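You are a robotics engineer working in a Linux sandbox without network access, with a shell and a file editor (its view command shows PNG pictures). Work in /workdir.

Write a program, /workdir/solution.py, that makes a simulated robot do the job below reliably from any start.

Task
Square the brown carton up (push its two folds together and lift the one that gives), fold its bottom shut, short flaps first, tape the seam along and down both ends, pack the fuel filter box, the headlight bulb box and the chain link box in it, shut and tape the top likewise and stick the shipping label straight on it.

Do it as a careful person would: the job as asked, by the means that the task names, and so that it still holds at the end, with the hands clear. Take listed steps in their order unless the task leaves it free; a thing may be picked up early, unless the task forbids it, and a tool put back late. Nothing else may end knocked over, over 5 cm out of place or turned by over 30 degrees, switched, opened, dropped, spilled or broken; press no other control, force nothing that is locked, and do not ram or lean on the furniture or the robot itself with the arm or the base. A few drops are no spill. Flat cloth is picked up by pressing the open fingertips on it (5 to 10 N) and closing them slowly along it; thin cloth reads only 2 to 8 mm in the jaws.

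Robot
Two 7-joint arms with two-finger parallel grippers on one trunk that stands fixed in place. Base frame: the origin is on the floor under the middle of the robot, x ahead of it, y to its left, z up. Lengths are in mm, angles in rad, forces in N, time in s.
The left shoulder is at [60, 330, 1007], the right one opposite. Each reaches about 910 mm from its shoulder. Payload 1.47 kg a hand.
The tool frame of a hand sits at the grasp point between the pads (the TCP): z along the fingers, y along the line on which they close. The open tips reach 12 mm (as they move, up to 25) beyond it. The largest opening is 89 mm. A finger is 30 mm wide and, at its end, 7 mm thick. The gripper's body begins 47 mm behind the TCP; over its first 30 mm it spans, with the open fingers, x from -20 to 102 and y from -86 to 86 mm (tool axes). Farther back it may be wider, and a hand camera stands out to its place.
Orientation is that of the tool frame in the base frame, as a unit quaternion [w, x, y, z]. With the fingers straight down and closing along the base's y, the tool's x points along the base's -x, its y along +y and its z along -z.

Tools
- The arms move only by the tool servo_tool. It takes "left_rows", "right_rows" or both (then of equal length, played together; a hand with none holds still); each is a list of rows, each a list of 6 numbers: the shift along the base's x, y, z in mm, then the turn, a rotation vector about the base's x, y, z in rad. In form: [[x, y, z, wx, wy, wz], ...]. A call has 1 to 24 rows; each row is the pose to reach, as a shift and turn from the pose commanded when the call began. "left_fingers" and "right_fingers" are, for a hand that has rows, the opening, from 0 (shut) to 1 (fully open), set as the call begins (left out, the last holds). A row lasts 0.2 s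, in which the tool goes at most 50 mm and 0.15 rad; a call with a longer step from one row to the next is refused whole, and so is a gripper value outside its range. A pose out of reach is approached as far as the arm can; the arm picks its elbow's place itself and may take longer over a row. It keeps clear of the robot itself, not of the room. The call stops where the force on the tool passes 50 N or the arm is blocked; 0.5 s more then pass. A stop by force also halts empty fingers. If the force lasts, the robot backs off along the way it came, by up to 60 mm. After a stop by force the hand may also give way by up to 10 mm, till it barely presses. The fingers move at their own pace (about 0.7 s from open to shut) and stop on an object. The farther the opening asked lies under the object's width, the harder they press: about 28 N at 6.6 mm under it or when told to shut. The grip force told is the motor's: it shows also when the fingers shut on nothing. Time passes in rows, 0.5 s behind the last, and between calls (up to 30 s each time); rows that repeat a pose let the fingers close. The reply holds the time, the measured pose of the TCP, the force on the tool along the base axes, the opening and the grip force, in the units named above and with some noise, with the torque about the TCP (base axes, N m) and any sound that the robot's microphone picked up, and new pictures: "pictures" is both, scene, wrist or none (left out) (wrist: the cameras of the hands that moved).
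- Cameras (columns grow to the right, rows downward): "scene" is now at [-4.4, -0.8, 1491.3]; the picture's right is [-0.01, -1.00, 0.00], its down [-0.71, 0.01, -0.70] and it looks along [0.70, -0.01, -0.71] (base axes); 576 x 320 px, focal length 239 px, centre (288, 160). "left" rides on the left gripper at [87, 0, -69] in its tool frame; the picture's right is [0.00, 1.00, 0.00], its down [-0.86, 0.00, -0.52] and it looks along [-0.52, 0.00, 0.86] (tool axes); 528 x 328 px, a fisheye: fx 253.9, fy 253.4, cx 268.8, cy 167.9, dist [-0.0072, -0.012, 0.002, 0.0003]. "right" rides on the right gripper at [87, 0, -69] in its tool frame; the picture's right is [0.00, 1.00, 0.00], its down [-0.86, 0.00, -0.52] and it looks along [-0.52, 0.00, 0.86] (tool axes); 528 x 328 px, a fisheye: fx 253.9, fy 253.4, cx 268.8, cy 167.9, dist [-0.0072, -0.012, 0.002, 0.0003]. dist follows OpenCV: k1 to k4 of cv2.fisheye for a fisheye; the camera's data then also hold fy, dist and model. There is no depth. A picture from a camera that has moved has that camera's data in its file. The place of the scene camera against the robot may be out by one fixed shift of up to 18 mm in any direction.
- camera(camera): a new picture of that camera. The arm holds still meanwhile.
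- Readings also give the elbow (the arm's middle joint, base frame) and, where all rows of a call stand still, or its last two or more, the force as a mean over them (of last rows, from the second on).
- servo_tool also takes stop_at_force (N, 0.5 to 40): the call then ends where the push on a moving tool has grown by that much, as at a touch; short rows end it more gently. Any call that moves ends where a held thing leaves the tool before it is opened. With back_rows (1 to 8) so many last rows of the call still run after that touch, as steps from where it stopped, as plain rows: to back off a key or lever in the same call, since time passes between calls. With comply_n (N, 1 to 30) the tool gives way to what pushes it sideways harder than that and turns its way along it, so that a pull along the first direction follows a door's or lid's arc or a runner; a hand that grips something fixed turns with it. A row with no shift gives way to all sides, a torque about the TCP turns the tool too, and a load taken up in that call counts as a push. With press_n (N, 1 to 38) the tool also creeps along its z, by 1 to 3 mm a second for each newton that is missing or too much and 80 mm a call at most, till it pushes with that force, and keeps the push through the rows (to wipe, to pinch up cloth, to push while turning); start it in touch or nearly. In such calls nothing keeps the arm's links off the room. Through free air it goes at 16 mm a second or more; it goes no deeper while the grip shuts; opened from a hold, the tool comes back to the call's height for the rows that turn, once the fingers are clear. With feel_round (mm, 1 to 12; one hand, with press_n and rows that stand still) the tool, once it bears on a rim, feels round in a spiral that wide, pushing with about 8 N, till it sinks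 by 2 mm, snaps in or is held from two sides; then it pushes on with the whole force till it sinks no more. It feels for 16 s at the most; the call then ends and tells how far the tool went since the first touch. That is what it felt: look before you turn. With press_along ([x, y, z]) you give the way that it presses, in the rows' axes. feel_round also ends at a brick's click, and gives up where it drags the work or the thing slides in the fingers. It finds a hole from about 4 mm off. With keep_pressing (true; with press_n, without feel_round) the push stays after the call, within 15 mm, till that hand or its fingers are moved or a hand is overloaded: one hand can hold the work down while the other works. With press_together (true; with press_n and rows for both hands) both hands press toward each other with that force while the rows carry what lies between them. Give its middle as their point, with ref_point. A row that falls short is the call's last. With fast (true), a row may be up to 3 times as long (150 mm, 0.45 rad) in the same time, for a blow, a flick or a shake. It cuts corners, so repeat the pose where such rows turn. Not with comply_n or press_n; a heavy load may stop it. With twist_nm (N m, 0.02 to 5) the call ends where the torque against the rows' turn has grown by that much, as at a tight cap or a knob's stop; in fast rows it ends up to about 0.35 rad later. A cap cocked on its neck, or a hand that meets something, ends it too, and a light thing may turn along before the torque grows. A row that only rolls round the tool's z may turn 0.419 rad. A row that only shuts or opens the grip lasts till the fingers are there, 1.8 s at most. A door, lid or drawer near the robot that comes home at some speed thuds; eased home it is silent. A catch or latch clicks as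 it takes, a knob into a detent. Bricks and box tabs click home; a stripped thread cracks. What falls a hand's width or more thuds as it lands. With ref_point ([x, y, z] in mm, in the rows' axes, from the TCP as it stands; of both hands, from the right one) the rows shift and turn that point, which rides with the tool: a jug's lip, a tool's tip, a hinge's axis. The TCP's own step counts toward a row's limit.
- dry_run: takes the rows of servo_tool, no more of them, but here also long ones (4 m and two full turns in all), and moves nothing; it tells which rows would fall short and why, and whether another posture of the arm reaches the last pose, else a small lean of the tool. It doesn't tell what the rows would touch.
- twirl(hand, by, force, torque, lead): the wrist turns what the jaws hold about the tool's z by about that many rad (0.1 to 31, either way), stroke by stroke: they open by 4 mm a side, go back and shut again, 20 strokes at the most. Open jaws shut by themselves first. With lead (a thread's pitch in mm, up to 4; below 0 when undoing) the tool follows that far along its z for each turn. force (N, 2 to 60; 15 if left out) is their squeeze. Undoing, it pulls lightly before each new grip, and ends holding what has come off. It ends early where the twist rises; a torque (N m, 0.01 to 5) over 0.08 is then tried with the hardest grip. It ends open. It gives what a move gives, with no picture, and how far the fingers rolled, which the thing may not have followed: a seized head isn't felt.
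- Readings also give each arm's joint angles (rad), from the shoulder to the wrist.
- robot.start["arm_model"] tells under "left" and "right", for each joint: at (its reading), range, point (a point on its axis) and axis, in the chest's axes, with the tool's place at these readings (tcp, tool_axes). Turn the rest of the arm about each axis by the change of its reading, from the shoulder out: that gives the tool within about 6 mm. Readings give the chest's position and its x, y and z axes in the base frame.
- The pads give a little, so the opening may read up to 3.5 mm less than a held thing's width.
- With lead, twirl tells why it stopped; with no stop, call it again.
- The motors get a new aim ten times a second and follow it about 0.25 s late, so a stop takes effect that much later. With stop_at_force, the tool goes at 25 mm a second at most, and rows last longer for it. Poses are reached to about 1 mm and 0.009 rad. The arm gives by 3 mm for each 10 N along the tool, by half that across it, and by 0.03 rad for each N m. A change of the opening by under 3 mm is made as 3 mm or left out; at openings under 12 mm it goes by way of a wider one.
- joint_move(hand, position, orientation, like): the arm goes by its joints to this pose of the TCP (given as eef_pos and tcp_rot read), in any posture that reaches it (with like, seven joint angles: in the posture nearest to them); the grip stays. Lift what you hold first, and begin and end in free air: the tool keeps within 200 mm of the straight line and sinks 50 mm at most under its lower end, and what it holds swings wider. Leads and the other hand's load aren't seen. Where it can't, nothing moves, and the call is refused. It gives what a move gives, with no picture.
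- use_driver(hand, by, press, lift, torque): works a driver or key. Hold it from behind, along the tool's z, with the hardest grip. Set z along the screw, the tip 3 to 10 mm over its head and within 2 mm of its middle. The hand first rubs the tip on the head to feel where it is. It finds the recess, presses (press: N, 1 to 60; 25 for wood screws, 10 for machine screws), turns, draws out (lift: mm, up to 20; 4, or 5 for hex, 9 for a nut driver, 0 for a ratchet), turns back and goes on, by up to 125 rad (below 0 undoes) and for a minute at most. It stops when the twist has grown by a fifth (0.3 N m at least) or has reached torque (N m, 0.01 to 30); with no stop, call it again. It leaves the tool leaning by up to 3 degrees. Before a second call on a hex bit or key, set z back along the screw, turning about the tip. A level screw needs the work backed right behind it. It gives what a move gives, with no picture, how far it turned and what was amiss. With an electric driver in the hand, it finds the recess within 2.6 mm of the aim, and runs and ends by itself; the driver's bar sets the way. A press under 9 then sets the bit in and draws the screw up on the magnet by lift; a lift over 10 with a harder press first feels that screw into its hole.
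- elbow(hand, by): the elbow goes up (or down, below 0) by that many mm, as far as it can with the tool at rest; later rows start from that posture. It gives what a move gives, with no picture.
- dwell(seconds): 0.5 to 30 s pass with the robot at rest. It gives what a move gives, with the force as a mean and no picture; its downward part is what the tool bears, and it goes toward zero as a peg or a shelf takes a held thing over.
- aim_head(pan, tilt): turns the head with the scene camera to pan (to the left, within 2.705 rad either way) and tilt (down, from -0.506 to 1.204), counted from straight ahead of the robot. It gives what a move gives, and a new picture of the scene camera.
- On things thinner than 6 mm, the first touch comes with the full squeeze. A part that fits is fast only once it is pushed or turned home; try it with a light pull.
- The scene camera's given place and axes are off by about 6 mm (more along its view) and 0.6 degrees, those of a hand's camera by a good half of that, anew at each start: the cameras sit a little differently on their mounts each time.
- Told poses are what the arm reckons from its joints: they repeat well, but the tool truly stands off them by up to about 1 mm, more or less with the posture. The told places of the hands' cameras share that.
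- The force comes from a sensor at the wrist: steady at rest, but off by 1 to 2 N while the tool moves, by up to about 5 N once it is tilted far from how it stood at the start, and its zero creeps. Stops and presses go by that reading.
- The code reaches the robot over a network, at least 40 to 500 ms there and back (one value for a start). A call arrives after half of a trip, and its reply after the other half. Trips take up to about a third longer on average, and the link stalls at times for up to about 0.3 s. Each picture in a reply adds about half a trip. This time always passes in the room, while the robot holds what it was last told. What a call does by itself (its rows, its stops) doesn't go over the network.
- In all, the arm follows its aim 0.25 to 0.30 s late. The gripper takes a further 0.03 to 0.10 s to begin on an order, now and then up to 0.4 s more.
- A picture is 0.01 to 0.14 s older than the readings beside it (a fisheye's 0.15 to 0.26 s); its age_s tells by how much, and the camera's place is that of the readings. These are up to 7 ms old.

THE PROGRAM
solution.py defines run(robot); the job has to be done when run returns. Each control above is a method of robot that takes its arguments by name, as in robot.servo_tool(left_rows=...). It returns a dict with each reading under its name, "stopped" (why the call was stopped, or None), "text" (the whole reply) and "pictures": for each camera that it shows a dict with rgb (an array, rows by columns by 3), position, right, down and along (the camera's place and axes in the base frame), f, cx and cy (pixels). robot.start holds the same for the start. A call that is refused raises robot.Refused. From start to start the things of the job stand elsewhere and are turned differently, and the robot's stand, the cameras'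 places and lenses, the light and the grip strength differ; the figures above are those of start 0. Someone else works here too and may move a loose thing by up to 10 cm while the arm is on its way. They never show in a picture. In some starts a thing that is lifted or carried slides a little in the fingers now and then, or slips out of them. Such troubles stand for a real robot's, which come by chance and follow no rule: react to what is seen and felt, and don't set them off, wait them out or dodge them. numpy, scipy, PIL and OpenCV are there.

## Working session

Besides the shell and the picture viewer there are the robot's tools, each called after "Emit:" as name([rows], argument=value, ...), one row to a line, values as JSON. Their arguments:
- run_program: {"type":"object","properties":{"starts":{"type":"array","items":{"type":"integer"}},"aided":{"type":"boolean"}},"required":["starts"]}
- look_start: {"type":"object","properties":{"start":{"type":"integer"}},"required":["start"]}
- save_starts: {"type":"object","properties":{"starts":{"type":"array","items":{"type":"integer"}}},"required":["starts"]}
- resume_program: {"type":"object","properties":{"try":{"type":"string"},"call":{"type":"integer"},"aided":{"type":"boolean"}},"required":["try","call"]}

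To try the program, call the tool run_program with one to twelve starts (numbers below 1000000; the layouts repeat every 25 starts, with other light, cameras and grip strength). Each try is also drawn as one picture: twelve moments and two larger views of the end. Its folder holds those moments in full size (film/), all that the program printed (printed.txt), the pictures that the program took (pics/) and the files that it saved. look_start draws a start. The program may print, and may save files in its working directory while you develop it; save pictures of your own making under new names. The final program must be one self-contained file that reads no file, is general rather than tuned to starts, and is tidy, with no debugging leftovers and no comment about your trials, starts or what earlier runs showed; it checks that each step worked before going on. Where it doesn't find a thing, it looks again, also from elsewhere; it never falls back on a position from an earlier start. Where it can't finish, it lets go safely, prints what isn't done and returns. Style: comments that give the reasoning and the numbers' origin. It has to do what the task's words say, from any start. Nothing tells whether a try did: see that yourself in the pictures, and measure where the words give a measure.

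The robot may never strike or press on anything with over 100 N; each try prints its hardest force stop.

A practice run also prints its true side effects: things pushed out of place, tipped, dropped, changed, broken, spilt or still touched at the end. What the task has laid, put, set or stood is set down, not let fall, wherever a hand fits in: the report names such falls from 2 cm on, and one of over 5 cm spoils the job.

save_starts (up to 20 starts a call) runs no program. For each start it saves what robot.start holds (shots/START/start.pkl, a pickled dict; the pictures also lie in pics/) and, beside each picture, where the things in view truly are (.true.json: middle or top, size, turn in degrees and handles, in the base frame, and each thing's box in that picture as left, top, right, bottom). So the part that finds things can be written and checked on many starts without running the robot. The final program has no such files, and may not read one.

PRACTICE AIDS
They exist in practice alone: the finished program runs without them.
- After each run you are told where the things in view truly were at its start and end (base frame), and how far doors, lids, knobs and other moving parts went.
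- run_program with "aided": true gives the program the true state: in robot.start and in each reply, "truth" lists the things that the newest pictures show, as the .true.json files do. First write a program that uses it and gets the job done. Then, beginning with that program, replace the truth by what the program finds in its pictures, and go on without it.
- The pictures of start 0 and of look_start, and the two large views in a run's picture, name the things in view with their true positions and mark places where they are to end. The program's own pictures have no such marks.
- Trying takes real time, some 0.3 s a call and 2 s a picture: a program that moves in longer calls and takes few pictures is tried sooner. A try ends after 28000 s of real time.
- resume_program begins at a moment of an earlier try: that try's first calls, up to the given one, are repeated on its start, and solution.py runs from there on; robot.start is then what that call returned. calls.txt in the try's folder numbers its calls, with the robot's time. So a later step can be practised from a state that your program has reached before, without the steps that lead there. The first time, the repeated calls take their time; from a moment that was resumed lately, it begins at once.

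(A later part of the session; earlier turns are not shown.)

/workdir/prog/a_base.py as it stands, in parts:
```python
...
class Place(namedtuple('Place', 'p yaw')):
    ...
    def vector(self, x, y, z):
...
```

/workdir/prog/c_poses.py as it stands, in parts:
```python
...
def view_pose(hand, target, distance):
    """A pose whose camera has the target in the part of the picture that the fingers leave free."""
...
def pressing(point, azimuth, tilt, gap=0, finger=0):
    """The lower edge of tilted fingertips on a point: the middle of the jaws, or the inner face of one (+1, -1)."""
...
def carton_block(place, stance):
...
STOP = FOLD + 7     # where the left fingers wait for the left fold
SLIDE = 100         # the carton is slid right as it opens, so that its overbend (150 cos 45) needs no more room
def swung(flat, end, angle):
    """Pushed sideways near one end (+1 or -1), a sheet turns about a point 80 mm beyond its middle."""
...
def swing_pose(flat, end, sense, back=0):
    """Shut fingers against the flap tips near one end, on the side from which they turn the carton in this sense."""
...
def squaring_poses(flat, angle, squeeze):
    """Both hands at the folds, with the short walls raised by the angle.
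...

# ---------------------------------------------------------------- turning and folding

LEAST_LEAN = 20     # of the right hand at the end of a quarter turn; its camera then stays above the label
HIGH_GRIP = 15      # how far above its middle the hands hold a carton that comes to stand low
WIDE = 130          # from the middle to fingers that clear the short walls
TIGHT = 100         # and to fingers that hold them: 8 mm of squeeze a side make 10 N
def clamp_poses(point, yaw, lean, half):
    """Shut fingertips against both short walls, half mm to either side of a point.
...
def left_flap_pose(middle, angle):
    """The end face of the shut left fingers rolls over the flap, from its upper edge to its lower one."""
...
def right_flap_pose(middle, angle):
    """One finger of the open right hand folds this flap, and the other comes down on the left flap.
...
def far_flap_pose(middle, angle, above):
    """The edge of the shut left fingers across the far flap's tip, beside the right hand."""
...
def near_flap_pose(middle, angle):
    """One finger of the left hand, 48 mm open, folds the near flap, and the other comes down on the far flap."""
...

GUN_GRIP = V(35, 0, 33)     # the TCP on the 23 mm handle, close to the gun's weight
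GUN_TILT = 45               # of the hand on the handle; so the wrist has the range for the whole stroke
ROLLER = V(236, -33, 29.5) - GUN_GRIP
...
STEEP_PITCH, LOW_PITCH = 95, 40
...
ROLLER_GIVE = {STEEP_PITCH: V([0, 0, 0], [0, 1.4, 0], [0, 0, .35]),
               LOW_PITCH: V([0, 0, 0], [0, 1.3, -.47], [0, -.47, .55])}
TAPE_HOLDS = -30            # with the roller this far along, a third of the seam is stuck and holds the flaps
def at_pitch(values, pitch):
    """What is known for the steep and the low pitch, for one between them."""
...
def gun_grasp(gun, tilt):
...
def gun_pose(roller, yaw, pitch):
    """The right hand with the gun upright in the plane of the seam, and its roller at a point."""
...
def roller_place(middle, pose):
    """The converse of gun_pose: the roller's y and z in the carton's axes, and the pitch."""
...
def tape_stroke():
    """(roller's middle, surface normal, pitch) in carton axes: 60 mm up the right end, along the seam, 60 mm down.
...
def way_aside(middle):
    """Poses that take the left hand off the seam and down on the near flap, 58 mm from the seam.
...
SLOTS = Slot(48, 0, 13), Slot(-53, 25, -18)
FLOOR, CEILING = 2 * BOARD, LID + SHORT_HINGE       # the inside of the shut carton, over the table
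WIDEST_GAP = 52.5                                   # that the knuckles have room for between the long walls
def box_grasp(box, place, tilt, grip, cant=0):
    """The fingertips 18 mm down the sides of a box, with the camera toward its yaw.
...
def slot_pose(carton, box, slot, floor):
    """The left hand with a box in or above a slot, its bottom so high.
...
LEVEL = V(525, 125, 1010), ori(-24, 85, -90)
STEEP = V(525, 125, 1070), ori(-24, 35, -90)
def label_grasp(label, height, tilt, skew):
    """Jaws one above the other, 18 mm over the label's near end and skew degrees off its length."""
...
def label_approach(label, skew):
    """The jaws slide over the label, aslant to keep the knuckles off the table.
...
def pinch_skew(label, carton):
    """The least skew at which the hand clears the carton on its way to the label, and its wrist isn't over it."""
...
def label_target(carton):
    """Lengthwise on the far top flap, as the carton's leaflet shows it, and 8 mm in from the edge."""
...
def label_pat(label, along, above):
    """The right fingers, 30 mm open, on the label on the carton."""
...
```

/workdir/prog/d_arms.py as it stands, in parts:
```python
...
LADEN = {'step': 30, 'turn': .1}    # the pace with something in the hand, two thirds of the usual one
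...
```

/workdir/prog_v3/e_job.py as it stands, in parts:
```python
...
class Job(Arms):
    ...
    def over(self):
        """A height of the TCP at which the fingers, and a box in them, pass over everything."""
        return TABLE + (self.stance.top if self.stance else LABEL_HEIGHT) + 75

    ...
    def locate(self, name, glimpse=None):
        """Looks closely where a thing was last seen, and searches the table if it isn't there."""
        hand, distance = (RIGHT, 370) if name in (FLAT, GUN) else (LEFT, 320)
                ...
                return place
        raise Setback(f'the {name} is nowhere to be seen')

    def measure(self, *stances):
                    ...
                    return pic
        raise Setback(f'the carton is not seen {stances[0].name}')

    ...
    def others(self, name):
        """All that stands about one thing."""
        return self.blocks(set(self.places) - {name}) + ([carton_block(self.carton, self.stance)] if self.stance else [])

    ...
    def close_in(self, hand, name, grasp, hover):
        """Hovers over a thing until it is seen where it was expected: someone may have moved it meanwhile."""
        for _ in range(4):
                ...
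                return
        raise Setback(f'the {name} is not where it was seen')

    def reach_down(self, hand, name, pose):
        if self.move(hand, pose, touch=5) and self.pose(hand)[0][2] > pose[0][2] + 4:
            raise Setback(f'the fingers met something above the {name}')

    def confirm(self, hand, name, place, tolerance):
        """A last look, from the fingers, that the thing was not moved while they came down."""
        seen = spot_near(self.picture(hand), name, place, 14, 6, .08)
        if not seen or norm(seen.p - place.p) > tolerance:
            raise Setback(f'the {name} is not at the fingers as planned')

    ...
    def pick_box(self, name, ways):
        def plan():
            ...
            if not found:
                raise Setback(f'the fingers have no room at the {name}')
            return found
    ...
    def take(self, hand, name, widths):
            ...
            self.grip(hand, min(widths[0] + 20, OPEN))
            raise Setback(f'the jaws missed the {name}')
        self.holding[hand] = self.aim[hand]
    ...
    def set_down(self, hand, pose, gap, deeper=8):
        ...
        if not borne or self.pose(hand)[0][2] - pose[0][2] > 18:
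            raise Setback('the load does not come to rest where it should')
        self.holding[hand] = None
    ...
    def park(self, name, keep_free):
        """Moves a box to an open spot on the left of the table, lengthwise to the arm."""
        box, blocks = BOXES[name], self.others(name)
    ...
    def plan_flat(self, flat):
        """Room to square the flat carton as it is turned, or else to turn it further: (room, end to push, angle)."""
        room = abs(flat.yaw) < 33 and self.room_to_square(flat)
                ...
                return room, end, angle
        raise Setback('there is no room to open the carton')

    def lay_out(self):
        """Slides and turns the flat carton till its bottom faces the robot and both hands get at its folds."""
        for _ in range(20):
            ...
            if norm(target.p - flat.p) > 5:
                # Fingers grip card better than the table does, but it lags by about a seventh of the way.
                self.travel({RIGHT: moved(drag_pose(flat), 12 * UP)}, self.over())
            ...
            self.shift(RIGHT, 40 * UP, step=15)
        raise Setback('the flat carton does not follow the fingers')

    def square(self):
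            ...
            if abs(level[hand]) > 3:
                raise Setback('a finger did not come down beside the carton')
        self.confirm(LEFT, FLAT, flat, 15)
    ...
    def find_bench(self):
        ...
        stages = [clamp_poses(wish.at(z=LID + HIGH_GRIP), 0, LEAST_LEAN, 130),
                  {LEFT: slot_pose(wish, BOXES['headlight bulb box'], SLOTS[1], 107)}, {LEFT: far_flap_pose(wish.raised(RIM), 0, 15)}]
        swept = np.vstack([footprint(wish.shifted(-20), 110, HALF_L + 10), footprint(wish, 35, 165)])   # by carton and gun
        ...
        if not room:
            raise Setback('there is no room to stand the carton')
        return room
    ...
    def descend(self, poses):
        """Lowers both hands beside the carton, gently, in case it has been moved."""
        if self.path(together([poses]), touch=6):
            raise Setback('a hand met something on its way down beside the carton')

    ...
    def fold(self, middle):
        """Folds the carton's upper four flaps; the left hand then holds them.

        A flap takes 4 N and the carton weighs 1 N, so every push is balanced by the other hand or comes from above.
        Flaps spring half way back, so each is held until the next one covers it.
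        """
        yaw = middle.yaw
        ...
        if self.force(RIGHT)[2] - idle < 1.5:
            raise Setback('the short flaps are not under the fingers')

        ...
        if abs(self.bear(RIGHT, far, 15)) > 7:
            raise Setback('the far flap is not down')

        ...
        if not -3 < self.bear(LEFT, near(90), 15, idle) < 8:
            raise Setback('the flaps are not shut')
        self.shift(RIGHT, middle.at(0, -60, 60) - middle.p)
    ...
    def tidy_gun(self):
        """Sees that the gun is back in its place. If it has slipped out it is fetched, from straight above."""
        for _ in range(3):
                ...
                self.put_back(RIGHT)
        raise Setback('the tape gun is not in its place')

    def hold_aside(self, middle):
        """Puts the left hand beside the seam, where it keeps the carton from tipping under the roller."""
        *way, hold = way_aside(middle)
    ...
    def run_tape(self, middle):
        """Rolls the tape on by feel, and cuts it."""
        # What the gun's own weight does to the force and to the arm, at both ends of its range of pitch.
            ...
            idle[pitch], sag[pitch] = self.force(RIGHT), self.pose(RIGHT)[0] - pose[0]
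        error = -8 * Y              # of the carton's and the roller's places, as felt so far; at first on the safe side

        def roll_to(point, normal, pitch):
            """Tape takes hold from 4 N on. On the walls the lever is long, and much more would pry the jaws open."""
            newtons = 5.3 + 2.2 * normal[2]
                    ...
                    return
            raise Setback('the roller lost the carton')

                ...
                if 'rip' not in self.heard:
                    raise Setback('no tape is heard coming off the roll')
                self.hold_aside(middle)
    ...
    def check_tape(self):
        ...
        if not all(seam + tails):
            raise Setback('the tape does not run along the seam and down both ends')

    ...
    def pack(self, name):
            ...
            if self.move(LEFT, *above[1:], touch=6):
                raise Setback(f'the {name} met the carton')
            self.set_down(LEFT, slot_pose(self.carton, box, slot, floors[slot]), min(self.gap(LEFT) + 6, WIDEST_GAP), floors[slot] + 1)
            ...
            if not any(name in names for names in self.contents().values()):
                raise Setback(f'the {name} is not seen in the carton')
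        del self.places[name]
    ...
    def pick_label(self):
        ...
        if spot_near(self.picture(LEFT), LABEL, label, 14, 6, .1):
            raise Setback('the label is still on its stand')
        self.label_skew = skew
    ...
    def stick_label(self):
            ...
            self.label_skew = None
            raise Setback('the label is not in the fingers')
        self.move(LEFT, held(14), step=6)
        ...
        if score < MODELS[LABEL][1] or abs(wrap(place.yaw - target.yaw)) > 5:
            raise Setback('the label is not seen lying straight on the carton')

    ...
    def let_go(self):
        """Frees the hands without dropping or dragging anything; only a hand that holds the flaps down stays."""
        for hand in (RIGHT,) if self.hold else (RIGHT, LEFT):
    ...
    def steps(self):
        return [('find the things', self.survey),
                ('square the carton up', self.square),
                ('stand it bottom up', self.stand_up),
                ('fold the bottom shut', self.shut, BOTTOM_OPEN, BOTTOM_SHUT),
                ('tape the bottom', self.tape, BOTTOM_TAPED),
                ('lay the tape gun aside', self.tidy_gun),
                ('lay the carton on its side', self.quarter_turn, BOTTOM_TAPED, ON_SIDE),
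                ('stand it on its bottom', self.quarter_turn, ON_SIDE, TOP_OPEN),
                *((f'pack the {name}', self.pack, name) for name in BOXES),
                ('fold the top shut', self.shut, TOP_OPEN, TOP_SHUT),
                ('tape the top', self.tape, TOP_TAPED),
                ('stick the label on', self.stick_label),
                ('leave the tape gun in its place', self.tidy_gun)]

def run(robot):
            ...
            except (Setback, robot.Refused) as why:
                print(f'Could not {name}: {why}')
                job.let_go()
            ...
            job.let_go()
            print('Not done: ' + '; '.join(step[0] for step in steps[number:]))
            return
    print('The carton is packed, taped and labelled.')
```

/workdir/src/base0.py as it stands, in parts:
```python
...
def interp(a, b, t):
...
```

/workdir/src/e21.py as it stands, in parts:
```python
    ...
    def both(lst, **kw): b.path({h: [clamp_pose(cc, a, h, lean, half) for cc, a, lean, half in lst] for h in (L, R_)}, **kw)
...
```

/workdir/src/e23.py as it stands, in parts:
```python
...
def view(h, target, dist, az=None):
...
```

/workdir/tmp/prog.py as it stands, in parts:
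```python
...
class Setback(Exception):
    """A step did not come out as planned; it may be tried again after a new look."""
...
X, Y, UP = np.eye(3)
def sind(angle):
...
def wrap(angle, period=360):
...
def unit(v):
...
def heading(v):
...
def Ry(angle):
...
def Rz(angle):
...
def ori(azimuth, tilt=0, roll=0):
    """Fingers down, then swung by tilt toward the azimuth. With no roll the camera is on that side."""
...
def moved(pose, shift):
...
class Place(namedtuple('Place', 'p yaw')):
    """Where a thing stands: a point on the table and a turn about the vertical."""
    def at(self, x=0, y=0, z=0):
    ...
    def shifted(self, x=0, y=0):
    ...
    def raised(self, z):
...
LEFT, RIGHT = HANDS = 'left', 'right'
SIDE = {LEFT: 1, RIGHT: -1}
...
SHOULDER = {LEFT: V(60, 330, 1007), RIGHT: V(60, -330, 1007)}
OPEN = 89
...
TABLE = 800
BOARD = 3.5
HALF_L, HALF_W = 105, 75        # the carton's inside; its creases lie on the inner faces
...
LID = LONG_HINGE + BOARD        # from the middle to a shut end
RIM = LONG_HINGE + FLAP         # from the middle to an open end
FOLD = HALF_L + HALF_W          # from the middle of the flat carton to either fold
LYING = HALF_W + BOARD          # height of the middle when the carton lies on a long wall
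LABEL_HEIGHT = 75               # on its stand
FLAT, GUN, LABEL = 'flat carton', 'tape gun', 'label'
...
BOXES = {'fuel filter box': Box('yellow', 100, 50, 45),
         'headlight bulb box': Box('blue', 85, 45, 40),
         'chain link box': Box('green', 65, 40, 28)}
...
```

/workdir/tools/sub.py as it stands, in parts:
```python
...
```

```bash
cd /workdir; cat prog_v3/c_arms.py; cat tools/emu.py; cat tools/sum.sh tools/lg.sh
```

```text
# ---------------------------------------------------------------- moving

def view_pose(hand, target, distance):
    """A pose whose camera has the target in the part of the picture that the fingers leave free."""
    out = target - SHOULDER[hand]
    aim = V(-sind(19), 0, cosd(19))     # 12 degrees above the picture's middle
    for tilt in range(19, 60, 5):       # straight down where the arm reaches, else aslant
        R = ori(heading(out) if hand == LEFT else 0, tilt)
        pose = target - R @ (aim * distance + CAMERA), R
        if in_reach(hand, pose):
            break
    return pose


# Out of each other's way, and higher than the standing carton.
REST = {LEFT: (V(450, 260, 1130), ori(-30, 25)), RIGHT: (V(450, -560, 1130), ori(20, 25))}


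# Joint angles (rad): the usual posture, and those for taping. The right elbow out leaves the last joint its range,
# and the left elbow back lets the right forearm pass.
ELBOW_UP = 0, -.2, 0, 1.7, 0, 1.3, 0
ELBOW_OUT = 1, -.8, -.8, 2.2, -.7, .9, -1
ELBOW_BACK = .95, .6, -.75, 2.2, .7, -.7, -.9

ARM_GIVE = .6       # mm per N, of an arm pressing down with tilted fingers


class Arms:
    """The robot's controls, in absolute poses."""

    def __init__(self, robot):
        self.robot = robot
        self.readings = dict(robot.start)
        self.aim = {hand: self.pose(hand) for hand in HANDS}        # the commanded poses
        self.holding = {hand: None for hand in HANDS}               # the pose in which a held thing was taken
        self.mount = {hand: np.zeros(3) for hand in HANDS}          # how far the cameras sit off their told places
        self.cast = {hand: 0 for hand in HANDS}                     # and how they tint their pictures
        self.pressure = {}                                          # the upward force that a pressing hand should read
        self.heard = ''                                             # all sounds since it was last emptied

    def call(self, control, **arguments):
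        reply = getattr(self.robot, control)(**arguments)
        self.readings.update(reply)
        self.heard += str(reply.get('heard'))
        for hand in HANDS:
            if self.holding[hand] and self.gap(hand) < 10:
                self.holding[hand], self.aim[hand] = None, self.pose(hand)
                raise Setback(f'the {hand} hand has lost its load')
        return reply

    def pose(self, hand):
        w, x, y, z = self.readings[hand + '_tcp_rot']
        return V(*self.readings[hand + '_eef_pos']), Rotation.from_quat([x, y, z, w]).as_matrix()

    def force(self, hand):
        return V(*self.readings[hand + '_force'])

    def gap(self, hand):
        return self.readings[hand + '_finger_gap']

    def wait(self, seconds=.5):
        self.call('dwell', seconds=seconds)

    def unwind(self, hand, pose, posture=ELBOW_UP):
        """Goes by the joints to a pose; the posture's first angle counts from the pose's direction."""
        x, y, z, w = Rotation.from_matrix(pose[1]).as_quat().tolist()
        swing = -SIDE[hand] * math.radians(heading(pose[0] - SHOULDER[hand]))
        for _ in range(2):
            try:
                self.call('joint_move', hand=hand, position=pose[0].tolist(), orientation=[w, x, y, z],
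                          like=[swing + posture[0], *posture[1:]])
                break
            except self.robot.Refused:      # the joints' way would swing too wide: get nearer first
                self.move(hand, pose)
                self.call('elbow', hand=hand, by=200)
        self.wait()
        self.aim[hand] = self.pose(hand)

    def path(self, ways, gaps=None, step=45, turn=.14, touch=None):
        """Takes the hands together through {hand: [poses]}, by step mm and turn rad a row at most.

        With touch (N) it ends at a contact, and tells whether there was one.
        """
        rows, last = [], {hand: self.aim[hand] for hand in ways}
        for poses in zip(*ways.values()):
            goal = dict(zip(ways, poses))
            count = math.ceil(max(max(norm(goal[h][0] - last[h][0]) / step,
                                      norm(turn_between(last[h][1], goal[h][1])) / turn, 1) for h in ways))
            rows += [{h: blend(last[h], goal[h], (i + 1) / count) for h in ways} for i in range(count)]
            last = goal
        for first in range(0, len(rows), 24):
            batch = rows[first:first + 24]
            arguments = {'stop_at_force': touch} if touch else {}
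            for hand in ways:
                p, R = self.aim[hand]
                arguments[hand + '_rows'] = [np.r_[row[hand][0] - p, turn_between(R, row[hand][1])].tolist() for row in batch]
                if gaps and hand in gaps and not first:
                    arguments[hand + '_fingers'] = gaps[hand] / OPEN
            reply = self.call('servo_tool', **arguments)
            stopped = reply['stopped'] or ('out of reach' in reply['text'] and 'a pose is out of reach')
            if not stopped:
                self.aim.update(batch[-1])
                continue
            self.aim.update({hand: self.pose(hand) for hand in ways})
            if 'left the tool' in stopped and not any(self.holding[hand] for hand in ways):
                # Only card that lay between open fingers has come away: go on from the nearest row.
                done = np.argmin([sum(norm(row[h][0] - self.aim[h][0]) for h in ways) for row in batch])
                return self.path({h: [row[h] for row in rows[first + done:]] for h in ways}, None, step, turn, touch)
            if touch and 'as was asked' in stopped:
                return True
            raise Setback(stopped)
        return False

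    def move(self, hand, *poses, gap=None, **pace):
        return self.path({hand: poses}, None if gap is None else {hand: gap}, **pace)

    def shift(self, hand, by, **pace):
        return self.move(hand, moved(self.aim[hand], by), **pace)

    def grip(self, hand, gap):
        self.move(hand, self.aim[hand], gap=gap)

    def travel(self, goals, over, gaps=None, **pace):
        """Takes the hands to {hand: pose}: up to the height over, across, and down."""
        ways = {}
        for hand, goal in goals.items():
            if norm(self.force(hand)) < 3 < norm(self.aim[hand][0] - self.pose(hand)[0]) - 2:
                self.aim[hand] = self.pose(hand)        # it has given way, as both hands do at a touch of either
            start, end = (moved(pose, max(over - pose[0][2], 0) * UP) for pose in (self.aim[hand], goal))
            # Half way as seen from the resting hand, so that the wrist never takes the way past its limit.
            rest = REST[hand][1]
            half = Rotation.from_rotvec((turn_between(rest, start[1]) + turn_between(rest, end[1])) / 2)
            middle = (start[0] + end[0]) / 2, half.as_matrix() @ rest
            ways[hand] = [leaned_into_reach(hand, pose) for pose in (start, middle, end)] + [goal]
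        self.path(ways, gaps, **pace)

    def rest(self, hand):
        """Takes a hand aside. Its elbow drifts from move to move, and is set right here, in free air."""
        if norm(self.aim[hand][0] - REST[hand][0]) > 5:
            with contextlib.suppress(Setback):
                self.travel({hand: REST[hand]}, REST[hand][0][2])
            self.unwind(hand, REST[hand])

    def bear(self, hand, pose, newtons, idle=None):
        """Presses down where the pose just touches; tells how far below it the hand came.

        idle is the upward force read in free air, if the hand isn't there now.
        """
        self.pressure[hand] = newtons + (self.force(hand)[2] if idle is None else idle)
        self.move(hand, moved(pose, -ARM_GIVE * newtons * UP), step=8)
        self.keep_bearing(hand)
        return pose[0][2] - self.pose(hand)[0][2]

    def keep_bearing(self, hand):
        for _ in range(8):
            missing = self.pressure[hand] - self.force(hand)[2]
            if abs(missing) < 2:
                break
            self.shift(hand, -np.clip(ARM_GIVE * missing, -5, 4) * UP)

    def picture(self, hand):
        self.wait()     # the arm is still settling after a move, and a picture is up to 0.26 s old
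        pic = self.call('camera', camera=hand)['pictures'][hand]
        return dict(pic, position=V(*pic['position']) + self.pose(hand)[1] @ self.mount[hand], cast=self.cast[hand])

    def calibrate(self, hand, point):
        """Finds how a camera sits, from the open fingertips against three patches of bright table near a point."""
        pics = []
        for shift in (V(0, 70, 250), V(-50, 0, 250), V(0, -70, 250)):
            self.move(hand, (point + shift, ori(0, 45)), gap=OPEN)
            pics.append(self.picture(hand))
        self.mount[hand] = mount_error(pics)

    def look(self, hand, target, distance, over):
        self.travel({hand: view_pose(hand, target, distance)}, over, {hand: OPEN})
        return self.picture(hand)


import sys; sys.path[:0]=['/workdir/tools','/workdir/tmp','/workdir/src']
from base0 import Kin, ARM, logR, rv, R2q, q2R
from prog import *
import pickle
np.set_printoptions(precision=1,suppress=True,linewidth=200)
K={h:Kin(ARM[h],V(0,0,1007)) for h in HANDS}
PAR=dict(pull=0.0,w=np.ones(7),q0=V(0,-.3,0,1.9,0,1.4,0),mask=np.ones(7))
def step(h,q,p,R):
    k=K[h]; W=np.diag(1/PAR['w'])
    for it in range(12):
        p1,R1,P,A=k.fk(q); e=np.r_[(p-p1)/300,logR(R@R1.T)]
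        if it and norm(e)<1e-3: break
        J=np.vstack([np.cross(A,p1-P).T/300,A.T]); Ji=W@J.T@np.linalg.inv(J@W@J.T+1e-3*np.eye(6))
        dq=Ji@e
        lim=((q<=k.rng[:,0]+.051)&(dq<0))|((q>=k.rng[:,1]-.051)&(dq>0))
        if lim.any(): J[:,lim]=0; dq=J.T@np.linalg.solve(J@J.T+1e-3*np.eye(6),e)
        if it==0: dq+=PAR['pull']*(np.eye(7)-Ji@J)@((PAR['q0']-q)*PAR['mask'])
        q=np.clip(q+dq*min(1,.3/(abs(dq).max()+1e-9)),k.rng[:,0]+.05,k.rng[:,1]-.05)
    return q,norm(e)*300
class Emu:
    class Refused(Exception): pass
    def __init__(s,q,cmd=None):
        s.q={h:V(*q[h]) for h in HANDS}; s.cmd=dict(cmd) if cmd else {h:K[h].fk(s.q[h])[:2] for h in HANDS}; s.trace=[]; s.ends=[]; s.gap={h:89 for h in HANDS}; s.start=s.rep()
    def rep(s):
        d={'stopped':None,'text':''}
        for h in HANDS: d.update({h+'_eef_pos':s.cmd[h][0],h+'_tcp_rot':R2q(s.cmd[h][1]),h+'_force':np.zeros(3),h+'_finger_gap':s.gap[h],h+'_joint angles':s.q[h]})
        return d
    def dwell(s,**k): return s.rep()
    def joint_move(s,hand,position,orientation,like):
        s.cmd[hand]=V(*position),q2R(orientation); s.q[hand]=K[hand].ik(*s.cmd[hand],like,pull=0)[0]; return s.rep()
    def servo_tool(s,**kw):
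        c0=dict(s.cmd); hs=[h for h in HANDS if h+'_rows' in kw]
        for i in range(len(kw[hs[0]+'_rows'])):
            err=0
            for h in hs:
                r=kw[h+'_rows'][i]; s.cmd[h]=c0[h][0]+r[:3],rv(r[3:])@c0[h][1]; s.q[h],e=step(h,s.q[h],*s.cmd[h]); err=max(err,e)
            s.trace.append((dict(s.q),err))
        s.ends.append(dict(s.q)); return s.rep()
def unpack(v):
    if isinstance(v, dict): return {k: unpack(x) for k, x in v.items()}
    return Place(v[1], v[2]) if isinstance(v, tuple) and len(v) == 3 and isinstance(v[0], str) else v
if __name__=='__main__':
    st=pickle.load(open('/workdir/runs/040_start2/state2.pkl','rb')); recs={n:r for n,c,r,T in pickle.load(open('/workdir/runs/040_start2/recs.pkl','rb'))}
    for pull in (0,.005,.02,.05):
        PAR['pull']=pull
        J=unpack(st['job']); e=Emu({h:recs[56][h+'_joint angles'] for h in HANDS},J['aim']); j=Job(e); j.__dict__.update(J)
        try: j.stand_up()
        except Setback: pass
        print(pull)
        for i in (0,1,3,4): print(' ',e.ends[i][LEFT],e.ends[i][RIGHT])
#!/bin/bash
# usage: sum.sh RUNPREFIX : only trouble lines
for d in /workdir/runs/$1*; do echo "== ${d##*/} $(grep -c . $d/calls.txt) calls; $(grep '== ' $d/log.txt | tail -1)"; grep '!\|thud\|Traceback\|Error' $d/log.txt | grep -v '^ [0-9]* \(square\|fold\|make_way\).*left the tool' | sed 's/; the commanded pose.*//; s/ b[bt]f[0-9]* .*\( C [0-9]\)/\1/' | cut -c1-${W:-170} | head -${N:-12}; done; date +%T
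#!/bin/bash
# lg.sh RUN a b : log lines for calls a..b, without flap angles / carton
d=$(ls -d /workdir/runs/$1* | tail -1); awk -v a=$2 -v b=$3 '{n=($1=="."?$2:$1); if(n+0>0) c=n+0; if(c>=a&&c<=b) print}' $d/log.txt | grep -v "${SKIP:-^\.}" | sed -E 's/ (b[bt]f|f[bt]f|l[bt]f|r[bt]f|lw)-?[0-9]+//g' | { [ -z "$C" ] && sed -E 's/ C [-0-9,]+ y-?[0-9]+ t[0-9]+//' || cat; } | cut -c1-${W:-130}
```

```bash
cd /workdir; cat > prog/e_work.py <<'EOF'

# ================================================================ finding things, and room to work in

WORK_DEPTH = 395        # of the table's front part; behind it stand things that are no part of the job
SEARCH_DISTANCE, SEARCH_REACH = 480, 330        # from so far off, a picture shows that much to either side

# From where the table is searched: each hand's own half first, then the rest of what it can see.
STATIONS = {LEFT: [V(610, 110, TABLE), V(560, -100, TABLE), V(680, 300, TABLE)],
            RIGHT: [V(610, -380, TABLE), V(580, -620, TABLE), V(560, -120, TABLE)]}


class Workplace(Arms):
    """What is known of the table and the things on it."""

    def __init__(self, robot):
        super().__init__(robot)
        self.places = {}                        # the loose things on the table, as last seen
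        self.near_edge = self.left_edge = None
        self.carton = self.stance = None        # once it is squared
        self.hold = None                        # where the left hand holds the shut flaps down: 'seam' or 'aside'

    def over(self):
        """A height of the TCP at which the fingers, and a box in them, pass over everything."""
        return TABLE + (self.stance.top if self.stance else LABEL_HEIGHT) + 75

    def look(self, hand, target, distance):
        self.travel({hand: view_pose(hand, target, distance)}, self.over(), {hand: OPEN})
        return self.picture(hand)

    def survey(self):
        """Calibrates both hand cameras, and finds the table's edges and all things of the job."""
        for hand in HANDS:
            self.unwind(hand, view_pose(hand, STATIONS[hand][0], SEARCH_DISTANCE))
        for hand, other, tone, names in ((LEFT, RIGHT, WOOD, [*BOXES, LABEL]), (RIGHT, LEFT, CARD, [GUN, FLAT])):
            station = STATIONS[hand][0]
            self.rest(other)
            self.calibrate(hand, station)
            pic = self.look(hand, station, SEARCH_DISTANCE)
            pic['cast'] = self.cast[hand] = colour_cast(pic, tone)
            if hand == LEFT:
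                self.near_edge, self.left_edge = table_edges(pic, station)
            for name in names:
                self.locate(name, spot(pic, name, station, SEARCH_REACH))

    def locate(self, name, glimpse=None):
        """Looks closely where a thing was last seen, and searches the table if it isn't there."""
        hand, distance = (RIGHT, 370) if name in (FLAT, GUN) else (LEFT, 320)
        place = glimpse or self.places.get(name)
        for station in [None, *STATIONS[hand]]:
            if station is not None:
                place = spot(self.look(hand, station, SEARCH_DISTANCE), name, station, SEARCH_REACH)
            if place:       # it may be moved by 100 mm while the hand is on its way
                place = spot(self.look(hand, place.p, distance), name, place.p, 120)
            if place:
                self.places[name] = place
                return place
        raise Setback(f'the {name} is nowhere to be seen')

    def measure(self, *stances):
        """Looks at the carton, from two places if need be. Notes where it is and which of the stances fits best."""
        if not self.hold:
            self.rest(LEFT)
        for aside, farther in ((0, 0), (-60, 70)):
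            target = self.carton.at(0, self.stance.aside + aside, self.stance.top)
            pic = self.look(RIGHT, target, self.stance.distance + farther)
            for reach, spread in ((25, 8), (125, 40)):      # where it was left, then where it may have been moved to
                fits = [(*match(pic, stance.model, self.carton.raised(stance.top), reach, spread), stance)
                        for stance in stances]
                score, place, stance = max(fits, key=lambda fit: fit[0] - fit[2].least)
                if score > stance.least:
                    self.carton, self.stance = place.raised(-stance.top), stance
                    return pic
        raise Setback(f'the carton is not seen {stances[0].name}')

    def blocks(self, names):
        return [block for name in names if name in self.places for block in blocks_of(name, self.places[name])]

    def others(self, name):
        """All that stands about one thing."""
        carton = [carton_block(self.carton, self.stance)] if self.stance else []
        return self.blocks(set(self.places) - {name}) + carton

    def find_room(self, wish, points, stages, feet, toll=lambda place: 0):
        """The place nearest to wish for some work, and the points that it needs free there; or None.

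        For the work at wish, points are what the carton sweeps, stages the hands' poses, and feet the points that
        have to be over the table. Label and gun must be 6 mm clear, and should be 15; a box can be moved, which
        counts as 50 mm of way. toll tells what else speaks against a place, also in mm.
        """
        poses = [item for stage in stages for item in stage.items()]
        points = np.vstack([points] + [hand_points(pose, 25) for _, pose in poses])
        back = Block(Place(V(self.near_edge + WORK_DEPTH + 300, 0, TABLE), 0), 300, 1000, 60)
        fixed, boxes = self.blocks([LABEL, GUN]) + [back], self.blocks(BOXES)
        least, best = math.inf, None
        for shift in sorted((V(x, y, 0) for x, y in itertools.product(range(-250, 251, 10), repeat=2)), key=norm):
            if norm(shift) >= least:
                break
            if min(foot[0] for foot in feet) + shift[0] < self.near_edge:
                continue
            if not all(in_reach(hand, moved(pose, shift)) for hand, pose in poses):
                continue
            place, needed = Place(wish.p + shift, wish.yaw), points + shift
            free, in_the_way = clearance(needed, fixed), sum(clearance(needed, [box]) < 10 for box in boxes)
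            cost = norm(shift) + 8 * max(15 - free, 0) + 50 * in_the_way + toll(place)
            if free > 6 and cost < least:
                least, best = cost, (place, needed)
        return best


# ================================================================ picking up and setting down

LIFT = 80       # of a thing that is picked up; it then clears the label's stand


class Handling(Workplace):
    """Takes hold of the boxes and the tape gun, and puts them down again."""

    def close_in(self, hand, name, grasp, hover):
        """Hovers over a thing until it is seen where it was expected: someone may have moved it meanwhile."""
        for _ in range(4):
            expected = self.places[name]
            self.travel({hand: moved(grasp(), hover * UP)}, self.over(), {hand: OPEN})
            place = spot_near(self.picture(hand), name, expected, allowance=.05)
            self.places[name] = place or self.locate(name)
            if place and norm(place.p - expected.p) < 8:
                return
        raise Setback(f'the {name} is not where it was seen')

    def reach_down(self, hand, name, pose):
        if self.move(hand, pose, touch=5) and self.pose(hand)[0][2] > pose[0][2] + 4:
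            raise Setback(f'the fingers met something above the {name}')

    def confirm(self, hand, name, place, tolerance):
        """A last look, from the fingers, that the thing was not moved while they came down."""
        seen = spot_near(self.picture(hand), name, place, allowance=.08)
        if not seen or norm(seen.p - place.p) > tolerance:
            raise Setback(f'the {name} is not at the fingers as planned')

    def take(self, hand, name, widths):
        """Shuts the jaws and lifts; their gap has to be one of the thing's widths, less 1.5 mm that the pads give."""
        self.grip(hand, 0)
        if all(abs(self.gap(hand) + 1.5 - width) > 4 for width in widths):
            self.grip(hand, widths[0] + 20)
            raise Setback(f'the jaws missed the {name}')
        self.holding[hand] = self.aim[hand]
        self.shift(hand, LIFT * UP, step=15)

    def set_down(self, hand, pose, gap, deeper=8):
        """Lowers the held thing till it is borne, and opens the jaws. It may have slid down in them, by 18 mm."""
        self.wait()
        borne = (self.move(hand, moved(pose, 10 * UP), touch=6)
                 or self.move(hand, moved(pose, -deeper * UP), step=2, touch=3))
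        if not borne or self.pose(hand)[0][2] - pose[0][2] > 18:
            raise Setback('the load does not come to rest where it should')
        self.holding[hand] = None
        self.grip(hand, gap)

    def put_back(self, hand):
        """Returns the held thing, if any, to where it was taken from: a box over the carton, the gun low beside it."""
        pose = self.holding[hand]
        if pose:
            over, play = (self.over(), 12) if hand == LEFT else (pose[0][2] + LIFT, 35)
            self.travel({hand: moved(pose, 40 * UP)}, over, **LADEN)
            self.set_down(hand, pose, self.gap(hand) + play)
            self.shift(hand, LIFT * UP)

    def box_grip(self, name, ways, margin=3):
        """Of the ways (turn, tilt, grip, cant) to hold a box, the best one: (pose, opening, way), or None.

        Room round the hand and play in the jaws speak for a way; a twisted wrist and a slanting hand against it.
        """
        box, place, blocks = BOXES[name], self.places[name], self.others(name)
        best, most = None, -math.inf
        for way, play in itertools.product(ways, (24, 14)):
            turn, tilt, grip, cant = way
            pose = box_grasp(box, Place(place.p, place.yaw + turn), tilt, grip, cant)
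            opening = (box.length if turn % 180 else box.width) + play
            twist = abs(wrap(place.yaw + turn - heading(place.p - SHOULDER[LEFT])))
            if opening > OPEN or twist > 125 or not in_reach(LEFT, moved(pose, LIFT * UP)):
                continue
            points = hand_points(pose, opening)
            free = clearance(points, blocks)
            merit = min(free, 15) + play / 2 - twist / 20 - tilt / 10 - abs(cant)
            if free > margin and points[:, 2].min() >= TABLE and merit > most:
                best, most = (pose, opening, way), merit
        return best

    def pick_box(self, name, ways):
        """Lifts a box with the left hand, and tells in which of the ways."""
        def plan():
            found = self.box_grip(name, ways)
            if not found:
                raise Setback(f'the fingers have no room at the {name}')
            return found
        self.rest(RIGHT)
        self.close_in(LEFT, name, lambda: plan()[0], LIFT)
        box, (pose, opening, way) = BOXES[name], plan()
        self.move(LEFT, moved(pose, LIFT * UP), gap=opening)
        self.reach_down(LEFT, name, pose)
        turn, *_, cant = way
        widths = [box.length] if turn % 180 else [box.width, box.height]
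        self.take(LEFT, name, [width + 14 * abs(sind(cant)) for width in widths])       # canted jaws stand wider
        self.confirm(LEFT, name, self.places[name].raised(LIFT), 9)     # down on the table the label may hide it
        return way

    def park(self, name, keep_free):
        """Moves a box to an open spot on the left of the table, lengthwise to the arm."""
        box, blocks = BOXES[name], self.others(name)

        def merit(place):       # 70 mm all round are enough for the knuckles; then the nearer to the arm the better
            room = min(clearance(footprint(place, box.length / 2, box.width / 2), blocks),
                       clearance(keep_free, blocks_of(name, place)))
            return min(room, 70) - norm(place.p - V(500, 250, TABLE)) / 20
        grid = itertools.product(np.arange(self.near_edge + 65, 690, 20), np.arange(60, self.left_edge - 50, 20))
        target = max((Place(V(*xy, TABLE), 0) for xy in grid if norm(xy - SHOULDER[LEFT][:2]) > 410), key=merit)
        ways = itertools.product((0, 90, 180, 270), (0, 20, 40), (0, -15), range(-24, 25, 6))
        turn, *way = self.pick_box(name, list(ways))
        pose = box_grasp(box, Place(target.p, -(turn % 180)), *way)
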